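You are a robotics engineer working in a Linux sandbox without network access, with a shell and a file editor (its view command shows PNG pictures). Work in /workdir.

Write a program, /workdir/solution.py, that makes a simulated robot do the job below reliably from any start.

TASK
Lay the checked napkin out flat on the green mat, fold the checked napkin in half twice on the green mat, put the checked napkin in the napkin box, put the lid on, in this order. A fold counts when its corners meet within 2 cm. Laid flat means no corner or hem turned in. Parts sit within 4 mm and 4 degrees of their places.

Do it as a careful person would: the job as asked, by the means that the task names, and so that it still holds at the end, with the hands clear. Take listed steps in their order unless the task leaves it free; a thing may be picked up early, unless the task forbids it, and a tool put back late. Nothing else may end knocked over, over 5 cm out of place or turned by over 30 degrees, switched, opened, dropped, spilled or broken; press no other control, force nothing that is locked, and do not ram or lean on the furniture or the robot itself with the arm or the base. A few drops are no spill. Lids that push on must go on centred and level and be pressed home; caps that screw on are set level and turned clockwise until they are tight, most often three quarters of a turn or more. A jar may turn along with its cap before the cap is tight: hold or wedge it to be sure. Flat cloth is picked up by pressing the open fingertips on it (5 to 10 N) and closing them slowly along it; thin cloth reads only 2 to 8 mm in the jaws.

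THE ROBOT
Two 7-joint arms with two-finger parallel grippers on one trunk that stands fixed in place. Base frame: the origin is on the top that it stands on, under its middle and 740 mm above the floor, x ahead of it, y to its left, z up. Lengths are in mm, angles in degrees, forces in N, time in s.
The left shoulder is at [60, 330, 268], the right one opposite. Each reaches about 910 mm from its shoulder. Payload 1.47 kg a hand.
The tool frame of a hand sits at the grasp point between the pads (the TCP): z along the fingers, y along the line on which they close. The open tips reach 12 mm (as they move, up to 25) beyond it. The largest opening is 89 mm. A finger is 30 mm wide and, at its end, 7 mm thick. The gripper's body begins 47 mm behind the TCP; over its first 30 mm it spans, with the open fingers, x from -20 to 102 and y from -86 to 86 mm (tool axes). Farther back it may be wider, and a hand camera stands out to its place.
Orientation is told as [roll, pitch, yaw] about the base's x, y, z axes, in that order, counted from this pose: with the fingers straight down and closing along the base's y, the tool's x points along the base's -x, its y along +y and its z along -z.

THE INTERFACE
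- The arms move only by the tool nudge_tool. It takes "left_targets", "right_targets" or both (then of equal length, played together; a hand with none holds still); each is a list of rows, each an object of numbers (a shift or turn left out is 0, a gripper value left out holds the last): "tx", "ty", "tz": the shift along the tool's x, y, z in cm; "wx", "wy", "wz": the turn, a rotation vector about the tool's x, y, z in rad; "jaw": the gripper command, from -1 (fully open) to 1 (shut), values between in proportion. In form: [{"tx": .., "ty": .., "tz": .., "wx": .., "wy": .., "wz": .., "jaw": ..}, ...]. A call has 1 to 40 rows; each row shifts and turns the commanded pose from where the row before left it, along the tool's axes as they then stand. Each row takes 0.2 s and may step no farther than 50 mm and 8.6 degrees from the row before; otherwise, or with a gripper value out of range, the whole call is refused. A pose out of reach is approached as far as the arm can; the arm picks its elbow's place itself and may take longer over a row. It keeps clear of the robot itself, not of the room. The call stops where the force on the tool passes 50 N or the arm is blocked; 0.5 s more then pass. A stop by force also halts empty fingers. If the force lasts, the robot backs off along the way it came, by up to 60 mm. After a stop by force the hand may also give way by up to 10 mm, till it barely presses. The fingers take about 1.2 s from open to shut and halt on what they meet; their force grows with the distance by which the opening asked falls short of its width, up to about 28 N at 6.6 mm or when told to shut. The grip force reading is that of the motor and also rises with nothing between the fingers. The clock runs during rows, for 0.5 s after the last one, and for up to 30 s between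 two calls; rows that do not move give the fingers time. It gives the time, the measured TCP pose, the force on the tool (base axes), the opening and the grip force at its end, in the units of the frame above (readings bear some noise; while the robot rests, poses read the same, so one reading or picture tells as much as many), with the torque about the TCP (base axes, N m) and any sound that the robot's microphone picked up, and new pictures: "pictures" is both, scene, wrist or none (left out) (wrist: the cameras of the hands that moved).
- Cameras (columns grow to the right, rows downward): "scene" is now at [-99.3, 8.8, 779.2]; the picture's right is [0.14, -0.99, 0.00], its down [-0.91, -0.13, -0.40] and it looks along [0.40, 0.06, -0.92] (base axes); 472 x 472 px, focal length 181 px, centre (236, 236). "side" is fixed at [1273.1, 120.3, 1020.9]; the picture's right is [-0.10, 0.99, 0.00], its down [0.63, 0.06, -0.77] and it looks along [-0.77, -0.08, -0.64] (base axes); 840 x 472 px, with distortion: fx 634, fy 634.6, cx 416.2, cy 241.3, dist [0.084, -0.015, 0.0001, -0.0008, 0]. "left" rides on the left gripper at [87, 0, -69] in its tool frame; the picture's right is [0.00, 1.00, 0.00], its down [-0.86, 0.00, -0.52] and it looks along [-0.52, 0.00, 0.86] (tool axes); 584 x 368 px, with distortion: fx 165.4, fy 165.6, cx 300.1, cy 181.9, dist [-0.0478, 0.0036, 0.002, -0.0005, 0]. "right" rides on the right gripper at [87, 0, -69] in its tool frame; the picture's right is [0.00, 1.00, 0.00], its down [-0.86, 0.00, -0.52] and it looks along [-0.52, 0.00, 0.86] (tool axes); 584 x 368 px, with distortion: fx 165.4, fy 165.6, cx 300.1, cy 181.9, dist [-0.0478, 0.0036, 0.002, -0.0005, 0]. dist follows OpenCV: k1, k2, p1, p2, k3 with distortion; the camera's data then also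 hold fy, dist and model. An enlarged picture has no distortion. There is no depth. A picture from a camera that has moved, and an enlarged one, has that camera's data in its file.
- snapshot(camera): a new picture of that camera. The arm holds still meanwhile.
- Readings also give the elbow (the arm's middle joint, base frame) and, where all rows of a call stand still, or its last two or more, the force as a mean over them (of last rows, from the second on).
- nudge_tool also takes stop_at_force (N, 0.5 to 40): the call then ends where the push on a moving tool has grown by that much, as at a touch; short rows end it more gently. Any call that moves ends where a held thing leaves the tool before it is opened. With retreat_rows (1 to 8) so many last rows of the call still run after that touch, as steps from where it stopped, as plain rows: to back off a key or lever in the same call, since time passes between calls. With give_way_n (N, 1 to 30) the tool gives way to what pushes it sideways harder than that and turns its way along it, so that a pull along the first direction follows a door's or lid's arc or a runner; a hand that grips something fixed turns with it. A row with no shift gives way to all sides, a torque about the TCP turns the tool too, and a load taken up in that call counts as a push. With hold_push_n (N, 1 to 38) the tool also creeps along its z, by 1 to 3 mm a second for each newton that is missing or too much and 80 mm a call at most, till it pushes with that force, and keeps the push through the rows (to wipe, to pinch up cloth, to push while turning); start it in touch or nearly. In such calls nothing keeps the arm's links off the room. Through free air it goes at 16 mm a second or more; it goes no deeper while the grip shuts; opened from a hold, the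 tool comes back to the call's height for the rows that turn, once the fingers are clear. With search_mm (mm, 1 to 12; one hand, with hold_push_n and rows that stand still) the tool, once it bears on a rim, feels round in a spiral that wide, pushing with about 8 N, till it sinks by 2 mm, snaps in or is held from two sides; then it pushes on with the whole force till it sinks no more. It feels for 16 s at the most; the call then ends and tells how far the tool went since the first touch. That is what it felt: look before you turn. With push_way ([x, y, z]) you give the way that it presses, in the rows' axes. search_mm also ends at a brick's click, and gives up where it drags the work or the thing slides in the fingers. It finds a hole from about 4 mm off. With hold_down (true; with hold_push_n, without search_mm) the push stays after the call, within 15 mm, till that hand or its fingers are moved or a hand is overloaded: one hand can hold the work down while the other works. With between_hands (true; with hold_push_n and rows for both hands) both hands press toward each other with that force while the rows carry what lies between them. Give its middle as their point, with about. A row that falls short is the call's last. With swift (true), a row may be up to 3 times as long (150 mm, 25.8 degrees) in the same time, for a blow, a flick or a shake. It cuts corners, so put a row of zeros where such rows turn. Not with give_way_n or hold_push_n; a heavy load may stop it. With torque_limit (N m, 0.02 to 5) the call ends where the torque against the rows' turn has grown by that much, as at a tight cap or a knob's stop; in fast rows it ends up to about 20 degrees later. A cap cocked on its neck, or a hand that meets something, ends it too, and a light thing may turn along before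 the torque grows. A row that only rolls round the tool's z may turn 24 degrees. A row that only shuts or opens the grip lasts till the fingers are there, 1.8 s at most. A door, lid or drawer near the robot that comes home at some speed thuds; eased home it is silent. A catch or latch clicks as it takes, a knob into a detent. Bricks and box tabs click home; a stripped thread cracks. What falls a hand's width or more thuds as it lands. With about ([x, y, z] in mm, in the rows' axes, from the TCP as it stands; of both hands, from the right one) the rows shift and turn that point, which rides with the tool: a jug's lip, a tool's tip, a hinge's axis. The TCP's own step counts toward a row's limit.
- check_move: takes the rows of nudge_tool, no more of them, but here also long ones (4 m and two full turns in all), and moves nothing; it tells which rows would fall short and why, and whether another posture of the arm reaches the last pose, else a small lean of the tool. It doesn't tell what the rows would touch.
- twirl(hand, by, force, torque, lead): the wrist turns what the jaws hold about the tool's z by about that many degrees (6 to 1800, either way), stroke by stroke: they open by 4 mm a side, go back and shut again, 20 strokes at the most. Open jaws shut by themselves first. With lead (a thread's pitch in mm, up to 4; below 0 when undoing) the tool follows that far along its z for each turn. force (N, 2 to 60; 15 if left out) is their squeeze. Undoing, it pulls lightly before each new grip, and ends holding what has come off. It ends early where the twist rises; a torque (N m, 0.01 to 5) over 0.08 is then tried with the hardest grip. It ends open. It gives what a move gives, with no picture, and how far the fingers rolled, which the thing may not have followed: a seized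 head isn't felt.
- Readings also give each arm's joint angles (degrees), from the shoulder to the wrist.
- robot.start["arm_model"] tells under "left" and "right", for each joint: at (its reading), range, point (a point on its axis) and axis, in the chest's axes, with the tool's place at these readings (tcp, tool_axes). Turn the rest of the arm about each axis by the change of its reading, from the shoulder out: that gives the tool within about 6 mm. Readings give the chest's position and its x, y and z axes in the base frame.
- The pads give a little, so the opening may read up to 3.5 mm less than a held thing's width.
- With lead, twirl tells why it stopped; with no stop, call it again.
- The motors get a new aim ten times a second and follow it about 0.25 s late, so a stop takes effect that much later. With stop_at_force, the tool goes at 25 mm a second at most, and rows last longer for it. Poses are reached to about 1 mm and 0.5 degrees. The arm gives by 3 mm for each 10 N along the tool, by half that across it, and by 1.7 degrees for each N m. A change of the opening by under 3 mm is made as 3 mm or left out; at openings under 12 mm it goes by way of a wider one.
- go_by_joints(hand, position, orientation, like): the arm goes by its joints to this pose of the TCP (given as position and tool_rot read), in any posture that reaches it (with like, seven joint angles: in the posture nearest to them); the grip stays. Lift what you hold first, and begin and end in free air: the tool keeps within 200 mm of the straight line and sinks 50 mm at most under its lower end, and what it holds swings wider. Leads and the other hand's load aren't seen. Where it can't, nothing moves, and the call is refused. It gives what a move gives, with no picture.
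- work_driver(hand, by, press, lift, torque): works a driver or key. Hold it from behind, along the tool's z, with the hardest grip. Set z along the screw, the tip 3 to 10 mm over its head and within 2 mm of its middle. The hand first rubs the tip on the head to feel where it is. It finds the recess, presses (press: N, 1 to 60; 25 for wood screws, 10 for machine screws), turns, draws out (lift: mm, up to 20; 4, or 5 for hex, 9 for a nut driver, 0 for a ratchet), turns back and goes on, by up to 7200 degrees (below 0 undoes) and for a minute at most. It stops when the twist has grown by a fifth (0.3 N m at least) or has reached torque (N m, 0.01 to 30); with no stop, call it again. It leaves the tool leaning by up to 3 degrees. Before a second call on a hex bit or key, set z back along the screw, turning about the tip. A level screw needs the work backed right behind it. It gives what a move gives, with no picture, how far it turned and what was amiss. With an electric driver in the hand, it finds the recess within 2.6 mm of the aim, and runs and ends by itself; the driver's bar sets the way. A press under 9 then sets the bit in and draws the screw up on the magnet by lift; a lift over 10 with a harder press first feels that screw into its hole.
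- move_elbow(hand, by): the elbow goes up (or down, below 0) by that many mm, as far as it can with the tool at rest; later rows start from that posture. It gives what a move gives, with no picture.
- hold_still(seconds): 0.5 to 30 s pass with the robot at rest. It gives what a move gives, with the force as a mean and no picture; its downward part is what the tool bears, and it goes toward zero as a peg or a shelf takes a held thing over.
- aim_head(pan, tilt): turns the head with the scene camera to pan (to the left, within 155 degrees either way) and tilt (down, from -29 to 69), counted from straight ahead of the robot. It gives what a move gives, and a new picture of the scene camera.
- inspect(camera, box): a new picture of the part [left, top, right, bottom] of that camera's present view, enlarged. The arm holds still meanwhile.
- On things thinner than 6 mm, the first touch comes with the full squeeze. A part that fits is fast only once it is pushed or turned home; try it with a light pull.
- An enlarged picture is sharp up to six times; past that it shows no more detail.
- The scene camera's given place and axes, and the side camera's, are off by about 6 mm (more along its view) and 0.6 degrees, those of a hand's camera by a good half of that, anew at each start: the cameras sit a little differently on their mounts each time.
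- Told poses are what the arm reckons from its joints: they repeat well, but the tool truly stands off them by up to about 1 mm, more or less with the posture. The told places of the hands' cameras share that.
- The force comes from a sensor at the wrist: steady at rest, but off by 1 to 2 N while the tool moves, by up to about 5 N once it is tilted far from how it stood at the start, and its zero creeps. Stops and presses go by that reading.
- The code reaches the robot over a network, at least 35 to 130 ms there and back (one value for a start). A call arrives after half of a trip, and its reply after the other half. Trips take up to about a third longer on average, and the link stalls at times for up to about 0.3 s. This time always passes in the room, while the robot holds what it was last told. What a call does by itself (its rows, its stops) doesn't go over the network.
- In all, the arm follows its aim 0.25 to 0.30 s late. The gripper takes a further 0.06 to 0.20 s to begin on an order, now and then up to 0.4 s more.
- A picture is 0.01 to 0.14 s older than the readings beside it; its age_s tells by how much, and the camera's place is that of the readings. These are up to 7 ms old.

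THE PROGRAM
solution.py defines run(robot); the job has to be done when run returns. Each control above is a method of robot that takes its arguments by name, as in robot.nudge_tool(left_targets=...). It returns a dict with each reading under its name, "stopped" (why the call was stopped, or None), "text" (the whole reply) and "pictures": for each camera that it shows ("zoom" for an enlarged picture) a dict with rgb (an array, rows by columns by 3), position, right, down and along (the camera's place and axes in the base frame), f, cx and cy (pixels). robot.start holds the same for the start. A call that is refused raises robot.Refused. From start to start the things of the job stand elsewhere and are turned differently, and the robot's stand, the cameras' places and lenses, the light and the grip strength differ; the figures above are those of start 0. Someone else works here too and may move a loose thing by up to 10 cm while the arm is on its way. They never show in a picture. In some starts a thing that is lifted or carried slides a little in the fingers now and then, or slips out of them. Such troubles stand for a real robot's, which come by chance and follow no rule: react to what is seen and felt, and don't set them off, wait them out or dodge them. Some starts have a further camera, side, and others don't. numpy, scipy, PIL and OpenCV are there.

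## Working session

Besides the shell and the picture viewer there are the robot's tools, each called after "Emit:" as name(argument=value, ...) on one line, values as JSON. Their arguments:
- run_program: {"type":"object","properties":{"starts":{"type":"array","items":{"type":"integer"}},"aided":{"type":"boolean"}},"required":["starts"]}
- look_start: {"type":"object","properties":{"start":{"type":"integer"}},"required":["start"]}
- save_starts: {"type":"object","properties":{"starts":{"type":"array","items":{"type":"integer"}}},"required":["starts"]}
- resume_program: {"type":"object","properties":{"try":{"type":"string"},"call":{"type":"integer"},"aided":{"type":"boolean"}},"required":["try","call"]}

Start 0 reads:
clock: 0.0
left_position: [363.1, 455.3, 326.0]
left_tool_rot: [0.0, 0.0, 0.0]
left_force: [0.0, 0.0, 0.0]
left_moment: [0.0, 0.0, 0.0]
left_opening: 88.8
left_gripper_force: 0.1
left_joint angles: [-50.9, -32.2, 21.2, 128.0, 11.2, 82.5, 145.9]
left_elbow: [2.0, 229.1, 542.0]
right_position: [492.7, 7.9, 322.8]
right_tool_rot: [0.0, 0.0, -0.1]
right_force: [0.0, 0.0, 0.0]
right_moment: [0.0, 0.0, 0.0]
right_opening: 88.8
right_gripper_force: 0.0
right_joint angles: [25.5, 14.7, 14.9, 83.4, -3.8, 82.4, -139.5]
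right_elbow: [166.1, -265.1, 539.0]
chest position: [-0.1, 0.0, 267.9]
chest axes: [[1.0, 0.0, 0.0], [0.0, 1.0, 0.0], [0.0, 0.0, 1.0]]
head pan, tilt: [8.3, 66.4]
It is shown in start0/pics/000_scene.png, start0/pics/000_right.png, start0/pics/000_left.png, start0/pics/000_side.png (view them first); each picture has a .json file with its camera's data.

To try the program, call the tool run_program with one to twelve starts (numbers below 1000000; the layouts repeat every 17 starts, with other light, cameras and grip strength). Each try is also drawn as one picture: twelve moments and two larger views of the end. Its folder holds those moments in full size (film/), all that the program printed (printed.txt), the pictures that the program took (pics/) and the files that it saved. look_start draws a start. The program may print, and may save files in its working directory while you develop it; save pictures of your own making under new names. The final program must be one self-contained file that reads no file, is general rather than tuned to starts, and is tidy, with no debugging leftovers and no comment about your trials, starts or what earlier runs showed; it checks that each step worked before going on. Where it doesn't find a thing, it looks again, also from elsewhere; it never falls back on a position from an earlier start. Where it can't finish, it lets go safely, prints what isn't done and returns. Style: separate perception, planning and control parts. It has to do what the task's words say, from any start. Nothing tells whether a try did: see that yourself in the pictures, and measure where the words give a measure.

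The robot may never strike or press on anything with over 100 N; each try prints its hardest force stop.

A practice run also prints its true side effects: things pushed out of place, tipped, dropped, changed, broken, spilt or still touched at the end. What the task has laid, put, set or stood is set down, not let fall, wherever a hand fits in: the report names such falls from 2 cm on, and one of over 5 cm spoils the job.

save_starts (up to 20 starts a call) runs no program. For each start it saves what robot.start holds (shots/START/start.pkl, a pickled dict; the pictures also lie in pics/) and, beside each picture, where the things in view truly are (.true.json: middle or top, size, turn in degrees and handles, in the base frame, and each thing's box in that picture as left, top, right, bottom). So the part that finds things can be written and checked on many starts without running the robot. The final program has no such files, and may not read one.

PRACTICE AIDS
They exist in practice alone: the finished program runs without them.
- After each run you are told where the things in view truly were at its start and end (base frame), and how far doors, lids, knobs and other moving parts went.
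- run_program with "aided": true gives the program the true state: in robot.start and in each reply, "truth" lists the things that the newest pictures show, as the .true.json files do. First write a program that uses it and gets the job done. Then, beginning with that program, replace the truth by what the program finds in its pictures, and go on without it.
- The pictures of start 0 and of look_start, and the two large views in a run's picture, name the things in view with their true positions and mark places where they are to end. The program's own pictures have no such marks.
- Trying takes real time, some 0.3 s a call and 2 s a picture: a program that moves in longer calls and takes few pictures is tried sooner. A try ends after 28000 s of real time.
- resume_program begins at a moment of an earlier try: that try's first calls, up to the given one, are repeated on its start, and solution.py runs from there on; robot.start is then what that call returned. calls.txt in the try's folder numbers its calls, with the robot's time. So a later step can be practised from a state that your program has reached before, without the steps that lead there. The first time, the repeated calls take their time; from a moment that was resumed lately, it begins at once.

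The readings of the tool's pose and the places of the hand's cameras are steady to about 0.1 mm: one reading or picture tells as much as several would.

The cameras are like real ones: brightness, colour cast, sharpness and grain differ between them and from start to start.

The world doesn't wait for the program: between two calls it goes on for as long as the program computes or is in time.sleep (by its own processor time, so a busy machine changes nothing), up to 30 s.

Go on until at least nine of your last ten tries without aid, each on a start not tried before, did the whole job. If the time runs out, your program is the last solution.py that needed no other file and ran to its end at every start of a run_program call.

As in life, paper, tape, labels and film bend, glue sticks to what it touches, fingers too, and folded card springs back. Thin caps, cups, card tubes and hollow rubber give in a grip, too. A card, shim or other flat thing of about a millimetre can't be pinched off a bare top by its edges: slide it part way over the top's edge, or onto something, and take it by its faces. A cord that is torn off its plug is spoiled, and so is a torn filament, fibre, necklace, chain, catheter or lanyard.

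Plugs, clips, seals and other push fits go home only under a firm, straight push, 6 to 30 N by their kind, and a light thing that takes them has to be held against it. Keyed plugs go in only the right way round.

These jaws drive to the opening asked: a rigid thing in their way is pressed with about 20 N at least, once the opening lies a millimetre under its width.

```bash
cd /workdir; ls -laR . | head -50; nproc; free -g; python3 -c "import cv2, numpy, scipy; print(cv2.__version__, numpy.__version__, scipy.__version__)"; for f in start0/pics/*.json; do echo $f; cat $f; echo; done
```

```text
.:
total 16
drwxr-xr-x  4 agent agent 4096 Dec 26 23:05 .
drwxr-xr-x 22 root  root  4096 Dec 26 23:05 ..
drwxr-xr-x  2 agent agent 4096 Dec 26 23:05 pics
drwxr-xr-x  3 agent agent 4096 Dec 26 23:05 start0

./pics:
total 8
drwxr-xr-x 2 agent agent 4096 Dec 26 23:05 .
drwxr-xr-x 4 agent agent 4096 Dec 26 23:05 ..

./start0:
total 12
drwxr-xr-x 3 agent agent 4096 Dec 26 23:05 .
drwxr-xr-x 4 agent agent 4096 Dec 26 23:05 ..
drwxr-xr-x 2 agent agent 4096 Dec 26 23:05 pics

./start0/pics:
total 1636
drwxr-xr-x 2 agent agent   4096 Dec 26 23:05 .
drwxr-xr-x 3 agent agent   4096 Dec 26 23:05 ..
-rw-r--r-- 1 agent agent    271 Jan  1  1970 000_left.json
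-rw-r--r-- 1 agent agent 329275 Jan  1  1970 000_left.png
-rw-r--r-- 1 agent agent    270 Jan  1  1970 000_right.json
-rw-r--r-- 1 agent agent 331583 Jan  1  1970 000_right.png
-rw-r--r-- 1 agent agent    192 Jan  1  1970 000_scene.json
-rw-r--r-- 1 agent agent 377633 Jan  1  1970 000_scene.png
-rw-r--r-- 1 agent agent    273 Jan  1  1970 000_side.json
-rw-r--r-- 1 agent agent 604024 Jan  1  1970 000_side.png
2
               total        used        free      shared  buff/cache   available
Mem:               3           0           3           0           0           3
Swap:              0           0           0
4.12.0 2.3.5 1.16.1
start0/pics/000_left.json
{"position": [276.0, 456.5, 395.3], "right": [0.0011, 1.0, -0.0007], "down": [0.8551, -0.0006, 0.5185], "along": [0.5185, -0.0012, -0.8551], "f": 165.4, "cx": 300.1, "cy": 181.9, "fy": 165.6, "dist": [-0.0478, 0.0036, 0.002, -0.0005, 0], "model": "radial", "age_s": 0.03}
start0/pics/000_right.json
{"position": [406.4, 7.8, 392.1], "right": [0.0021, 1.0, -0.0009], "down": [0.8553, -0.0014, 0.5183], "along": [0.5183, -0.0018, -0.8553], "f": 165.4, "cx": 300.1, "cy": 181.9, "fy": 165.6, "dist": [-0.0478, 0.0036, 0.002, -0.0005, 0], "model": "radial", "age_s": 0.031}
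start0/pics/000_scene.json
{"position": [-99.3, 8.8, 779.2], "right": [0.1441, -0.9896, 0.0], "down": [-0.9065, -0.132, -0.4011], "along": [0.3969, 0.0578, -0.9161], "f": 180.8, "cx": 236.0, "cy": 236.0, "age_s": 0.039}
start0/pics/000_side.json
{"position": [1273.1, 120.3, 1020.9], "right": [-0.1013, 0.9949, 0.0], "down": [0.633, 0.0645, -0.7714], "along": [-0.7675, -0.0781, -0.6363], "f": 634.0, "cx": 416.2, "cy": 241.3, "fy": 634.6, "dist": [0.084, -0.015, 0.0001, -0.0008, 0], "model": "radial", "age_s": 0.038}
```

View /workdir/start0/pics/000_scene.png

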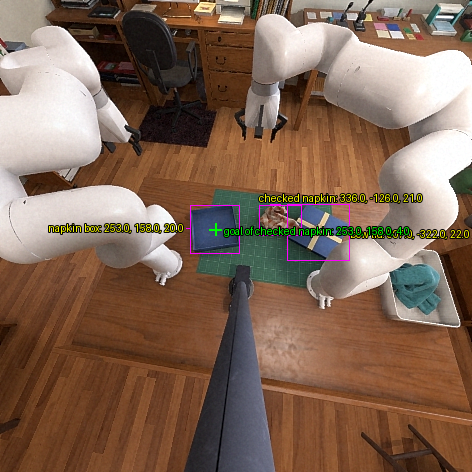

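View /workdir/start0/pics/000_side.png

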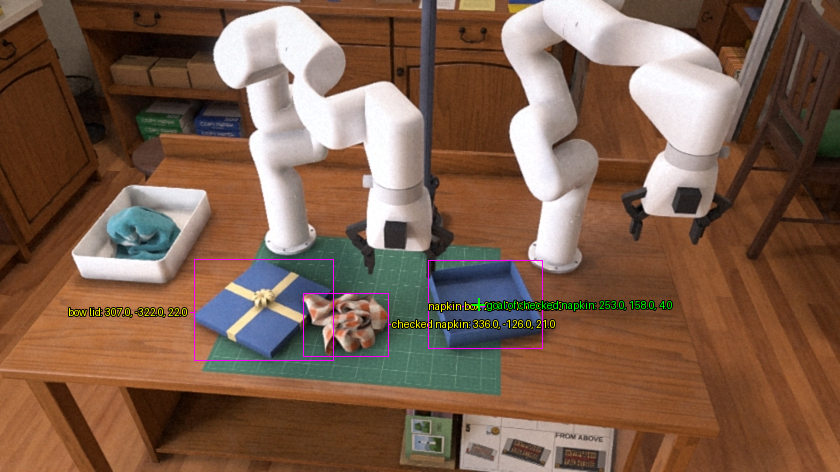

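View /workdir/start0/pics/000_left.png

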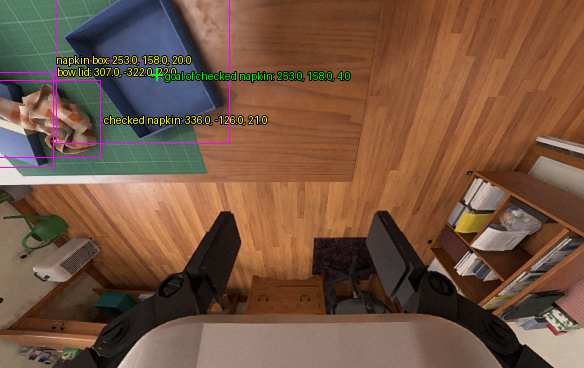

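View /workdir/start0/pics/000_right.png

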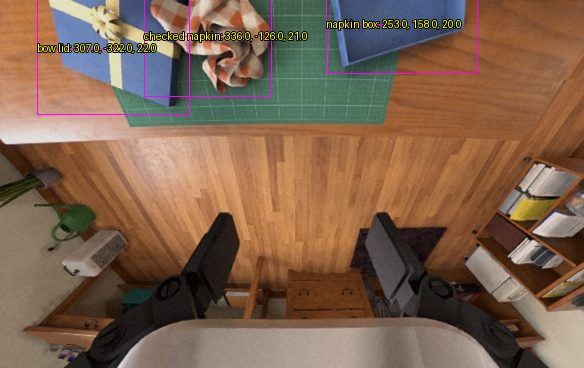

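Emit:
save_starts(starts=[0,1,2,3,4,5,6,7,8,9,10,11,12,13,14,15,16])

```text
shots/0: start.pkl, pics/000_scene.true.json, pics/000_right.true.json, pics/000_left.true.json, pics/000_side.true.json
shots/1: start.pkl, pics/000_scene.true.json, pics/000_right.true.json, pics/000_left.true.json, pics/000_side.true.json
shots/2: start.pkl, pics/000_scene.true.json, pics/000_right.true.json, pics/000_left.true.json, pics/000_side.true.json
shots/3: start.pkl, pics/000_scene.true.json, pics/000_right.true.json, pics/000_left.true.json, pics/000_side.true.json
shots/4: start.pkl, pics/000_scene.true.json, pics/000_right.true.json, pics/000_left.true.json, pics/000_side.true.json
shots/5: start.pkl, pics/000_scene.true.json, pics/000_right.true.json, pics/000_left.true.json, pics/000_side.true.json
shots/6: start.pkl, pics/000_scene.true.json, pics/000_right.true.json, pics/000_left.true.json, pics/000_side.true.json
shots/7: start.pkl, pics/000_scene.true.json, pics/000_right.true.json, pics/000_left.true.json, pics/000_side.true.json
shots/8: start.pkl, pics/000_scene.true.json, pics/000_right.true.json, pics/000_left.true.json, pics/000_side.true.json
shots/9: start.pkl, pics/000_scene.true.json, pics/000_right.true.json, pics/000_left.true.json, pics/000_side.true.json
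shots/10: start.pkl, pics/000_scene.true.json, pics/000_right.true.json, pics/000_left.true.json, pics/000_side.true.json
shots/11: start.pkl, pics/000_scene.true.json, pics/000_right.true.json, pics/000_left.true.json, pics/000_side.true.json
shots/12: start.pkl, pics/000_scene.true.json, pics/000_right.true.json, pics/000_left.true.json, pics/000_side.true.json
shots/13: start.pkl, pics/000_scene.true.json, pics/000_right.true.json, pics/000_left.true.json, pics/000_side.true.json
shots/14: start.pkl, pics/000_scene.true.json, pics/000_right.true.json, pics/000_left.true.json, pics/000_side.true.json
shots/15: start.pkl, pics/000_scene.true.json, pics/000_right.true.json, pics/000_left.true.json, pics/000_side.true.json
shots/16: start.pkl, pics/000_scene.true.json, pics/000_right.true.json, pics/000_left.true.json, pics/000_side.true.json
```

```bash
cd /workdir; ls shots/0 shots/0/pics; cat shots/0/pics/000_side.true.json; echo; python3 -c "
import pickle
d=pickle.load(open('shots/0/start.pkl','rb'))
for k,v in d.items():
    if k=='pictures':
        for c,p in v.items():
            print(c,{kk:(vv if kk!='rgb' else vv.shape) for kk,vv in p.items()})
    else: print(k,repr(v))
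"
```

```text
shots/0:
pics
start.pkl

shots/0/pics:
000_left.json
000_left.png
000_left.true.json
000_right.json
000_right.png
000_right.true.json
000_scene.json
000_scene.png
000_scene.true.json
000_side.json
000_side.png
000_side.true.json
{"time_s": 0.0, "things": [{"name": "checked napkin", "centre": [336.0, -126.0, 21.0], "corners": [[425.0, -151.0, 1.0], [326.0, -44.0, 24.0], [256.0, -96.0, 17.0], [293.0, -235.0, 36.0]], "top_z": 53.0, "own_corners": [[425.0, -151.0, 1.0], [345.0, -53.0, 2.0], [364.0, -71.0, 24.0], [273.0, -226.0, 24.0]], "lies_open": 0.2, "box": [303, 293, 388, 356]}, {"name": "green mat", "top": [265.0, -100.0, 0.0], "size": [600.0, 450.0], "yaw": 90.0}, {"name": "napkin box", "top": [253.0, 158.0, 4.0], "size": [196.0, 196.0], "yaw": -163.0}, {"name": "napkin box", "centre": [253.0, 158.0, 20.0], "size": [202.0, 202.0, 40.0], "yaw": -163.0, "tilt": 0, "foot_top_z": [0.0, 40.0], "box": [428, 260, 542, 348]}, {"name": "bow lid", "centre": [307.0, -322.0, 22.0], "size": [212.0, 212.0, 44.0], "yaw": -24.0, "tilt": 0, "foot_top_z": [0.0, 44.0], "box": [194, 259, 333, 360]}]}
stopped None
text 'clock: 0.0\nleft_position: [363.1, 455.3, 326.0]\nleft_tool_rot: [0.0, 0.0, 0.0]\nleft_force: [0.0, 0.0, 0.0]\nleft_moment: [0.0, 0.0, 0.0]\nleft_opening: 88.8\nleft_gripper_force: 0.1\nleft_joint angles: [-50.9, -32.2, 21.2, 128.0, 11.2, 82.5, 145.9]\nleft_elbow: [2.0, 229.1, 542.0]\nright_position: [492.7, 7.9, 322.8]\nright_tool_rot: [0.0, 0.0, -0.1]\nright_force: [0.0, 0.0, 0.0]\nright_moment: [0.0, 0.0, 0.0]\nright_opening: 88.8\nright_gripper_force: 0.0\nright_joint angles: [25.5, 14.7, 14.9, 83.4, -3.8, 82.4, -139.5]\nright_elbow: [166.1, -265.1, 539.0]\nchest position: [-0.1, 0.0, 267.9]\nchest axes: [[1.0, 0.0, 0.0], [0.0, 1.0, 0.0], [0.0, 0.0, 1.0]]\nhead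 pan, tilt: [8.3, 66.4]'
clock 0.0
left_position [363.1, 455.3, 326.0]
left_tool_rot [0.0, 0.0, 0.0]
left_force [0.0, 0.0, 0.0]
left_moment [0.0, 0.0, 0.0]
left_opening 88.8
left_gripper_force 0.1
left_joint angles [-50.9, -32.2, 21.2, 128.0, 11.2, 82.5, 145.9]
left_elbow [2.0, 229.1, 542.0]
right_position [492.7, 7.9, 322.8]
right_tool_rot [0.0, 0.0, -0.1]
right_force [0.0, 0.0, 0.0]
right_moment [0.0, 0.0, 0.0]
right_opening 88.8
right_gripper_force 0.0
right_joint angles [25.5, 14.7, 14.9, 83.4, -3.8, 82.4, -139.5]
right_elbow [166.1, -265.1, 539.0]
chest position [-0.1, 0.0, 267.9]
chest axes [[1.0, 0.0, 0.0], [0.0, 1.0, 0.0], [0.0, 0.0, 1.0]]
head pan, tilt [8.3, 66.4]
scene {'position': array([-99.3,   8.8, 779.2]), 'right': array([ 0.1441, -0.9896,  0.    ]), 'down': array([-0.9065, -0.132 , -0.4011]), 'along': array([ 0.3969,  0.0578, -0.9161]), 'f': 180.8, 'cx': 236.0, 'cy': 236.0, 'age_s': 0.039, 'rgb': (472, 472, 3)}
right {'position': array([406.4,   7.8, 392.1]), 'right': array([ 2.1e-03,  1.0e+00, -9.0e-04]), 'down': array([ 0.8553, -0.0014,  0.5183]), 'along': array([ 0.5183, -0.0018, -0.8553]), 'f': 165.4, 'cx': 300.1, 'cy': 181.9, 'fy': 165.6, 'dist': array([-0.0478,  0.0036,  0.002 , -0.0005,  0.    ]), 'model': 'radial', 'age_s': 0.031, 'rgb': (368, 584, 3)}
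left {'position': array([276. , 456.5, 395.3]), 'right': array([ 1.1e-03,  1.0e+00, -7.0e-04]), 'down': array([ 8.551e-01, -6.000e-04,  5.185e-01]), 'along': array([ 0.5185, -0.0012, -0.8551]), 'f': 165.4, 'cx': 300.1, 'cy': 181.9, 'fy': 165.6, 'dist': array([-0.0478,  0.0036,  0.002 , -0.0005,  0.    ]), 'model': 'radial', 'age_s': 0.03, 'rgb': (368, 584, 3)}
side {'position': array([1273.1,  120.3, 1020.9]), 'right': array([-0.1013,  0.9949,  0.    ]), 'down': array([ 0.633 ,  0.0645, -0.7714]), 'along': array([-0.7675, -0.0781, -0.6363]), 'f': 634.0, 'cx': 416.2, 'cy': 241.3, 'fy': 634.6, 'dist': array([ 0.084 , -0.015 ,  0.0001, -0.0008,  0.    ]), 'model': 'radial', 'age_s': 0.038, 'rgb': (472, 840, 3)}
arm_model {'left': {'at': [-50.85, -32.18, 21.24, 128.0, 11.23, 82.52, 145.88], 'range': [[-175.0, 175.0], [-116.0, 118.0], [-175.0, 175.0], [-3.0, 181.0], [-175.0, 175.0], [-95.0, 178.0], [-175.0, 175.0]], 'point': [[60.0, 330.0, 0.0], [60.0, 330.0, 0.0], [-38.5, 209.0, 248.0], [2.4, 229.1, 274.1], [300.2, 412.6, 304.9], [300.2, 412.6, 304.9], [363.1, 455.3, 208.0]], 'axis': [[0.0, 0.0, -1.0], [-0.7755, 0.6313, 0.0], [0.3362, 0.413, -0.8464], [-0.5292, 0.8262, 0.193], [-0.8209, -0.5561, 0.13], [-0.5609, 0.8279, -0.0001], [-0.0002, -0.0001, 1.0]], 'slides': [False, False, False, False, False, False, False], 'tcp': [363.1, 455.3, 58.2], 'tool_axes': [[-1.0, -0.0001, -0.0002], [-0.0001, 1.0, 0.0001], [0.0002, 0.0001, -1.0]]}, 'right': {'at': [25.52, 14.73, 14.93, 83.37, -3.79, 82.4, -139.46], 'range': [[-175.0, 175.0], [-116.0, 118.0], [-175.0, 175.0], [-3.0, 181.0], [-175.0, 175.0], [-95.0, 178.0], [-175.0, 175.0]], 'point': [[60.0, -330.0, 0.0], [60.0, -330.0, 0.0], [127.2, -297.9, 283.4], [165.7, -264.6, 270.5], [435.0, -41.4, 301.9], [435.0, -41.4, 301.9], [492.8,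 7.9, 204.9]], 'axis': [[0.0, 0.0, 1.0], [-0.4308, 0.9025, 0.0], [0.2294, 0.1095, 0.9672], [-0.6412, 0.7646, 0.0655], [0.7539, 0.6435, -0.1323], [-0.6492, 0.7606, 0.0], [0.0001, 0.0, -1.0]], 'slides': [False, False, False, False, False, False, False], 'tcp': [492.8, 7.9, 55.1], 'tool_axes': [[-1.0, 0.001, -0.0001], [0.001, 1.0, 0.0], [0.0001, 0.0, -1.0]]}}
```

```bash
cd /workdir; python3 -c "
import pickle,json,glob
for s in range(17):
    d=pickle.load(open(f'shots/{s}/start.pkl','rb'))
    print('---',s, list(d['pictures'].keys()), d['left_position'], d['right_position'], d.get('chest position'), d.get('head pan, tilt'))
    seen={}
    for f in glob.glob(f'shots/{s}/pics/*.true.json'):
        t=json.load(open(f))
        for o in (t if isinstance(t,list) else t.get('things',t)):
            seen[o['name']]={k:v for k,v in o.items() if k not in('box','name')}
    for k,v in seen.items(): print('  ',k,v)
"
```

```text
--- 0 ['scene', 'right', 'left', 'side'] [363.1, 455.3, 326.0] [492.7, 7.9, 322.8] [-0.1, 0.0, 267.9] [8.3, 66.4]
   checked napkin {'centre': [336.0, -126.0, 21.0], 'corners': [[425.0, -151.0, 1.0], [326.0, -44.0, 24.0], [256.0, -96.0, 17.0], [293.0, -235.0, 36.0]], 'top_z': 53.0, 'own_corners': [[425.0, -151.0, 1.0], [345.0, -53.0, 2.0], [364.0, -71.0, 24.0], [273.0, -226.0, 24.0]], 'lies_open': 0.2}
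   green mat {'top': [265.0, -100.0, 0.0], 'size': [600.0, 450.0], 'yaw': 90.0}
   napkin box {'centre': [253.0, 158.0, 20.0], 'size': [202.0, 202.0, 40.0], 'yaw': -163.0, 'tilt': 0, 'foot_top_z': [0.0, 40.0]}
   bow lid {'centre': [307.0, -322.0, 22.0], 'size': [212.0, 212.0, 44.0], 'yaw': -24.0, 'tilt': 0, 'foot_top_z': [0.0, 44.0]}
--- 1 ['scene', 'right', 'left', 'side'] [400.4, 532.2, 274.4] [458.4, 62.7, 270.5] [0.1, 0.1, 267.8] [18.0, 62.7]
   checked napkin {'centre': [405.0, -17.0, 20.0], 'corners': [[492.0, -41.0, 11.0], [396.0, 64.0, 18.0], [303.0, -11.0, 15.0], [357.0, -143.0, 26.0]], 'top_z': 58.0, 'own_corners': [[493.0, -36.0, 1.0], [412.0, 34.0, 1.0], [434.0, 27.0, 42.0], [357.0, -143.0, 26.0]], 'lies_open': 0.23}
   green mat {'top': [365.0, 0.0, 0.0], 'size': [600.0, 450.0], 'yaw': 90.0}
   napkin box {'centre': [404.0, 256.0, 20.0], 'size': [202.0, 202.0, 40.0], 'yaw': -71.0, 'tilt': 0, 'foot_top_z': [0.0, 40.0]}
   bow lid {'centre': [346.0, -241.0, 22.0], 'size': [212.0, 212.0, 44.0], 'yaw': 1.0, 'tilt': 0, 'foot_top_z': [0.0, 44.0]}
--- 2 ['scene', 'right', 'left', 'side'] [426.8, 500.2, 322.6] [388.9, 44.4, 323.9] [-0.0, 0.0, 268.0] [19.8, 62.1]
   checked napkin {'centre': [410.0, 13.0, 20.0], 'corners': [[490.0, -5.0, 9.0], [416.0, 99.0, 12.0], [325.0, 18.0, 14.0], [338.0, -107.0, 23.0]], 'top_z': 54.0, 'own_corners': [[490.0, -5.0, 9.0], [449.0, 87.0, 1.0], [453.0, 63.0, 6.0], [338.0, -107.0, 23.0]], 'lies_open': 0.23}
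   green mat {'top': [365.0, 50.0, 0.0], 'size': [600.0, 450.0], 'yaw': 90.0}
   napkin box {'centre': [456.0, 231.0, 20.0], 'size': [202.0, 202.0, 40.0], 'yaw': 88.0, 'tilt': 0, 'foot_top_z': [0.0, 40.0]}
   bow lid {'centre': [358.0, -209.0, 22.0], 'size': [212.0, 212.0, 44.0], 'yaw': 138.0, 'tilt': 0, 'foot_top_z': [0.0, 44.0]}
--- 3 ['scene', 'right', 'left', 'side'] [380.6, 472.5, 300.3] [460.3, 47.3, 248.4] [-0.0, 0.2, 268.1] [16.1, 64.7]
   checked napkin {'centre': [316.0, 19.0, 19.0], 'corners': [[389.0, -35.0, 5.0], [328.0, 121.0, 4.0], [226.0, 51.0, 13.0], [243.0, -88.0, 6.0]], 'top_z': 60.0, 'own_corners': [[391.0, -25.0, 1.0], [338.0, 65.0, 1.0], [356.0, 58.0, 36.0], [243.0, -88.0, 6.0]], 'lies_open': 0.22}
   green mat {'top': [315.0, 0.0, 0.0], 'size': [600.0, 450.0], 'yaw': 90.0}
   napkin box {'centre': [345.0, 248.0, 20.0], 'size': [202.0, 202.0, 40.0], 'yaw': -158.0, 'tilt': 0, 'foot_top_z': [0.0, 40.0]}
   bow lid {'centre': [368.0, -260.0, 22.0], 'size': [212.0, 212.0, 44.0], 'yaw': -38.0, 'tilt': 0, 'foot_top_z': [0.0, 44.0]}
--- 4 ['scene', 'right', 'left', 'side'] [336.1, 499.4, 351.0] [463.2, 20.9, 335.3] [-0.0, -0.1, 268.0] [23.2, 68.8]
   checked napkin {'centre': [270.0, 39.0, 20.0], 'corners': [[358.0, 31.0, 5.0], [248.0, 127.0, 1.0], [189.0, 63.0, 10.0], [222.0, -86.0, 3.0]], 'top_z': 59.0, 'own_corners': [[358.0, 31.0, 5.0], [271.0, 86.0, 1.0], [282.0, 94.0, 1.0], [211.0, -85.0, 1.0]], 'lies_open': 0.21}
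   green mat {'top': [265.0, 50.0, 0.0], 'size': [600.0, 450.0], 'yaw': 90.0}
   napkin box {'centre': [288.0, 306.0, 20.0], 'size': [202.0, 202.0, 40.0], 'yaw': -10.0, 'tilt': 0, 'foot_top_z': [0.0, 40.0]}
   bow lid {'centre': [280.0, -213.0, 22.0], 'size': [212.0, 212.0, 44.0], 'yaw': -101.0, 'tilt': 0, 'foot_top_z': [0.0, 44.0]}
--- 5 ['scene', 'right', 'left', 'side'] [350.9, 536.3, 351.0] [390.2, 34.7, 280.7] [0.2, 0.1, 268.1] [10.3, 62.6]
   checked napkin {'centre': [448.0, -49.0, 23.0], 'corners': [[527.0, -35.0, 1.0], [404.0, 15.0, 36.0], [332.0, -116.0, 1.0], [502.0, -122.0, 12.0]], 'top_z': 63.0, 'own_corners': [[507.0, -119.0, 2.0], [511.0, 0.0, 1.0], [505.0, -35.0, 13.0], [332.0, -116.0, 1.0]], 'lies_open': 0.21}
   green mat {'top': [365.0, -50.0, 0.0], 'size': [600.0, 450.0], 'yaw': 90.0}
   napkin box {'centre': [398.0, 225.0, 20.0], 'size': [202.0, 202.0, 40.0], 'yaw': 141.0, 'tilt': 0, 'foot_top_z': [0.0, 40.0]}
   bow lid {'centre': [436.0, -314.0, 22.0], 'size': [212.0, 212.0, 44.0], 'yaw': -29.0, 'tilt': 0, 'foot_top_z': [0.0, 44.0]}
--- 6 ['scene', 'right', 'left', 'side'] [435.9, 393.7, 249.3] [389.8, -36.7, 287.3] [-0.0, -0.1, 268.0] [0.0, 58.4]
   checked napkin {'centre': [474.0, -90.0, 19.0], 'corners': [[555.0, -121.0, 1.0], [452.0, -9.0, 9.0], [389.0, -54.0, 3.0], [447.0, -227.0, 1.0]], 'top_z': 57.0, 'own_corners': [[555.0, -121.0, 1.0], [481.0, -41.0, 1.0], [477.0, -62.0, 49.0], [447.0, -227.0, 1.0]], 'lies_open': 0.23}
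   green mat {'top': [415.0, -150.0, 0.0], 'size': [600.0, 450.0], 'yaw': 90.0}
   napkin box {'centre': [416.0, 122.0, 20.0], 'size': [202.0, 202.0, 40.0], 'yaw': -102.0, 'tilt': 0, 'foot_top_z': [0.0, 40.0]}
   bow lid {'centre': [394.0, -446.0, 22.0], 'size': [212.0, 212.0, 44.0], 'yaw': 91.0, 'tilt': 0, 'foot_top_z': [0.0, 44.0]}
--- 7 ['scene', 'right', 'left', 'side'] [359.4, 530.4, 349.6] [455.0, 82.3, 278.3] [0.1, -0.1, 268.1] [13.1, 58.6]
   checked napkin {'centre': [375.0, -5.0, 21.0], 'corners': [[469.0, -28.0, 4.0], [350.0, 68.0, 15.0], [282.0, -29.0, 19.0], [352.0, -124.0, 5.0]], 'top_z': 58.0, 'own_corners': [[469.0, -28.0, 4.0], [386.0, 41.0, 1.0], [404.0, 44.0, 28.0], [352.0, -124.0, 5.0]], 'lies_open': 0.22}
   green mat {'top': [415.0, 0.0, 0.0], 'size': [600.0, 450.0], 'yaw': 90.0}
   napkin box {'centre': [516.0, 263.0, 20.0], 'size': [202.0, 202.0, 40.0], 'yaw': -10.0, 'tilt': 0, 'foot_top_z': [0.0, 40.0]}
   bow lid {'centre': [467.0, -303.0, 22.0], 'size': [212.0, 212.0, 44.0], 'yaw': 89.0, 'tilt': 0, 'foot_top_z': [0.0, 44.0]}
--- 8 ['scene', 'right', 'left', 'side'] [428.4, 467.2, 291.8] [460.7, 46.0, 274.1] [0.0, -0.1, 267.9] [8.8, 61.1]
   checked napkin {'centre': [383.0, -50.0, 22.0], 'corners': [[461.0, -97.0, 11.0], [402.0, 29.0, 10.0], [329.0, 6.0, 14.0], [300.0, -149.0, 12.0]], 'top_z': 57.0, 'own_corners': [[463.0, -90.0, 1.0], [407.0, 15.0, 1.0], [423.0, -12.0, 23.0], [300.0, -149.0, 12.0]], 'lies_open': 0.18}
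   green mat {'top': [315.0, -50.0, 0.0], 'size': [600.0, 450.0], 'yaw': 90.0}
   napkin box {'centre': [309.0, 169.0, 20.0], 'size': [202.0, 202.0, 40.0], 'yaw': -151.0, 'tilt': 0, 'foot_top_z': [0.0, 40.0]}
   bow lid {'centre': [294.0, -331.0, 22.0], 'size': [212.0, 212.0, 44.0], 'yaw': 148.0, 'tilt': 0, 'foot_top_z': [0.0, 44.0]}
--- 9 ['scene', 'right', 'left', 'side'] [363.8, 412.6, 349.5] [457.0, 72.7, 277.1] [0.0, -0.0, 268.2] [13.1, 61.9]
   checked napkin {'centre': [324.0, -57.0, 23.0], 'corners': [[399.0, -117.0, 11.0], [351.0, 10.0, 39.0], [242.0, -19.0, 4.0], [212.0, -136.0, 1.0]], 'top_z': 63.0, 'own_corners': [[401.0, -113.0, 1.0], [350.0, -38.0, 0.0], [375.0, -25.0, 16.0], [212.0, -136.0, 1.0]], 'lies_open': 0.21}
   green mat {'top': [315.0, -50.0, 0.0], 'size': [600.0, 450.0], 'yaw': 90.0}
   napkin box {'centre': [337.0, 121.0, 20.0], 'size': [202.0, 202.0, 40.0], 'yaw': 168.0, 'tilt': 0, 'foot_top_z': [0.0, 40.0]}
   bow lid {'centre': [318.0, -288.0, 22.0], 'size': [212.0, 212.0, 44.0], 'yaw': 57.0, 'tilt': 0, 'foot_top_z': [0.0, 44.0]}
--- 10 ['scene', 'right', 'left', 'side'] [436.8, 468.5, 289.4] [462.6, 25.3, 244.4] [0.0, 0.0, 268.1] [4.5, 59.5]
   checked napkin {'centre': [415.0, -133.0, 20.0], 'corners': [[476.0, -205.0, 40.0], [456.0, -63.0, 1.0], [329.0, -65.0, 23.0], [364.0, -234.0, 15.0]], 'top_z': 59.0, 'own_corners': [[498.0, -146.0, 2.0], [456.0, -63.0, 1.0], [414.0, -92.0, 47.0], [358.0, -230.0, 25.0]], 'lies_open': 0.25}
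   green mat {'top': [415.0, -100.0, 0.0], 'size': [600.0, 450.0], 'yaw': 90.0}
   napkin box {'centre': [378.0, 108.0, 20.0], 'size': [202.0, 202.0, 40.0], 'yaw': 133.0, 'tilt': 0, 'foot_top_z': [0.0, 40.0]}
   bow lid {'centre': [363.0, -360.0, 22.0], 'size': [212.0, 212.0, 44.0], 'yaw': 57.0, 'tilt': 0, 'foot_top_z': [0.0, 44.0]}
--- 11 ['scene', 'right', 'left', 'side'] [372.8, 521.2, 310.1] [459.5, 53.3, 275.7] [-0.1, -0.0, 267.9] [20.0, 56.4]
   checked napkin {'centre': [395.0, 33.0, 22.0], 'corners': [[482.0, -5.0, 1.0], [415.0, 127.0, 50.0], [316.0, 58.0, 13.0], [322.0, -77.0, 24.0]], 'top_z': 66.0, 'own_corners': [[482.0, -5.0, 1.0], [436.0, 102.0, 1.0], [418.0, 82.0, 31.0], [322.0, -77.0, 24.0]], 'lies_open': 0.21}
   green mat {'top': [365.0, 0.0, 0.0], 'size': [600.0, 450.0], 'yaw': 90.0}
   napkin box {'centre': [398.0, 247.0, 20.0], 'size': [202.0, 202.0, 40.0], 'yaw': 42.0, 'tilt': 0, 'foot_top_z': [0.0, 40.0]}
   bow lid {'centre': [342.0, -184.0, 22.0], 'size': [212.0, 212.0, 44.0], 'yaw': -69.0, 'tilt': 0, 'foot_top_z': [0.0, 44.0]}
--- 12 ['scene', 'right', 'left', 'side'] [387.8, 490.9, 302.8] [497.7, 33.7, 246.5] [0.1, 0.0, 267.9] [7.1, 66.2]
   checked napkin {'centre': [239.0, -25.0, 19.0], 'corners': [[325.0, -36.0, 7.0], [227.0, 58.0, 22.0], [166.0, 21.0, 8.0], [177.0, -134.0, 10.0]], 'top_z': 59.0, 'own_corners': [[325.0, -36.0, 7.0], [257.0, 25.0, 1.0], [266.0, 30.0, 20.0], [156.0, -124.0, 1.0]], 'lies_open': 0.21}
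   green mat {'top': [265.0, -50.0, 0.0], 'size': [600.0, 450.0], 'yaw': 90.0}
   napkin box {'centre': [312.0, 223.0, 20.0], 'size': [202.0, 202.0, 40.0], 'yaw': 57.0, 'tilt': 0, 'foot_top_z': [0.0, 40.0]}
   bow lid {'centre': [390.0, -433.0, 22.0], 'size': [212.0, 212.0, 44.0], 'yaw': -173.0, 'tilt': 0, 'foot_top_z': [0.0, 44.0]}
--- 13 ['scene', 'right', 'left', 'side'] [348.1, 538.2, 350.9] [461.2, 38.6, 339.6] [-0.0, -0.1, 268.0] [9.3, 60.8]
   checked napkin {'centre': [353.0, -42.0, 22.0], 'corners': [[437.0, -73.0, 17.0], [438.0, -9.0, 9.0], [275.0, 8.0, 1.0], [278.0, -105.0, 19.0]], 'top_z': 57.0, 'own_corners': [[440.0, -68.0, 7.0], [396.0, 18.0, 1.0], [371.0, -16.0, 49.0], [274.0, -91.0, 54.0]], 'lies_open': 0.21}
   green mat {'top': [365.0, -50.0, 0.0], 'size': [600.0, 450.0], 'yaw': 90.0}
   napkin box {'centre': [341.0, 155.0, 20.0], 'size': [202.0, 202.0, 40.0], 'yaw': -114.0, 'tilt': 0, 'foot_top_z': [0.0, 40.0]}
   bow lid {'centre': [458.0, -328.0, 22.0], 'size': [212.0, 212.0, 44.0], 'yaw': -79.0, 'tilt': 0, 'foot_top_z': [0.0, 44.0]}
--- 14 ['scene', 'right', 'left', 'side'] [373.3, 272.8, 299.8] [380.6, -91.2, 291.1] [-0.1, 0.1, 268.0] [-0.3, 59.8]
   checked napkin {'centre': [410.0, -187.0, 19.0], 'corners': [[499.0, -215.0, 1.0], [396.0, -109.0, 7.0], [322.0, -146.0, 13.0], [374.0, -323.0, 3.0]], 'top_z': 53.0, 'own_corners': [[499.0, -215.0, 1.0], [413.0, -126.0, 1.0], [421.0, -163.0, 52.0], [374.0, -323.0, 3.0]], 'lies_open': 0.25}
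   green mat {'top': [415.0, -150.0, 0.0], 'size': [600.0, 450.0], 'yaw': 90.0}
   napkin box {'centre': [431.0, 63.0, 20.0], 'size': [202.0, 202.0, 40.0], 'yaw': -30.0, 'tilt': 0, 'foot_top_z': [0.0, 40.0]}
   bow lid {'centre': [411.0, -434.0, 22.0], 'size': [212.0, 212.0, 44.0], 'yaw': 27.0, 'tilt': 0, 'foot_top_z': [0.0, 44.0]}
--- 15 ['scene', 'right', 'left', 'side'] [345.5, 184.4, 333.7] [444.8, -128.0, 254.3] [0.0, 0.2, 267.9] [-1.4, 55.5]
   checked napkin {'centre': [538.0, -164.0, 21.0], 'corners': [[619.0, -196.0, 7.0], [530.0, -86.0, 3.0], [457.0, -156.0, 15.0], [508.0, -274.0, 3.0]], 'top_z': 64.0, 'own_corners': [[619.0, -196.0, 7.0], [552.0, -105.0, 1.0], [579.0, -123.0, 8.0], [471.0, -268.0, 2.0]], 'lies_open': 0.21}
   green mat {'top': [465.0, -200.0, 0.0], 'size': [600.0, 450.0], 'yaw': 90.0}
   napkin box {'centre': [453.0, 89.0, 20.0], 'size': [202.0, 202.0, 40.0], 'yaw': 167.0, 'tilt': 0, 'foot_top_z': [0.0, 40.0]}
   bow lid {'centre': [510.0, -434.0, 22.0], 'size': [212.0, 212.0, 44.0], 'yaw': 98.0, 'tilt': 0, 'foot_top_z': [0.0, 44.0]}
--- 16 ['scene', 'right', 'left', 'side'] [359.8, 154.0, 319.1] [439.8, -143.9, 278.7] [-0.0, -0.0, 268.0] [-6.7, 58.8]
   checked napkin {'centre': [456.0, -157.0, 22.0], 'corners': [[528.0, -104.0, 10.0], [410.0, -60.0, 17.0], [360.0, -228.0, 12.0], [455.0, -286.0, 1.0]], 'top_z': 60.0, 'own_corners': [[547.0, -169.0, 1.0], [485.0, -81.0, 1.0], [490.0, -112.0, 37.0], [455.0, -286.0, 1.0]], 'lies_open': 0.25}
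   green mat {'top': [465.0, -200.0, 0.0], 'size': [600.0, 450.0], 'yaw': 90.0}
   napkin box {'centre': [518.0, 37.0, 20.0], 'size': [202.0, 202.0, 40.0], 'yaw': -107.0, 'tilt': 0, 'foot_top_z': [0.0, 40.0]}
   bow lid {'centre': [442.0, -468.0, 22.0], 'size': [212.0, 212.0, 44.0], 'yaw': -145.0, 'tilt': 0, 'foot_top_z': [0.0, 44.0]}
```

```bash
cd /workdir; mkdir -p v; python3 -c "
import cv2,numpy as np
ims=[cv2.imread(f'shots/{s}/pics/000_side.png') for s in range(17)]
print([i.shape for i in ims])
for k in range(3):
    sub=ims[k*6:k*6+6]
    while len(sub)<6: sub.append(np.zeros_like(ims[0]))
    m=np.vstack([np.hstack(sub[i*2:i*2+2]) for i in range(3)])
    cv2.imwrite(f'v/side{k}.png',m)
"
```

```text
[(472, 840, 3), (472, 840, 3), (472, 840, 3), (472, 840, 3), (472, 840, 3), (472, 840, 3), (472, 840, 3), (472, 840, 3), (472, 840, 3), (472, 840, 3), (472, 840, 3), (472, 840, 3), (472, 840, 3), (472, 840, 3), (472, 840, 3), (472, 840, 3), (472, 840, 3)]
```

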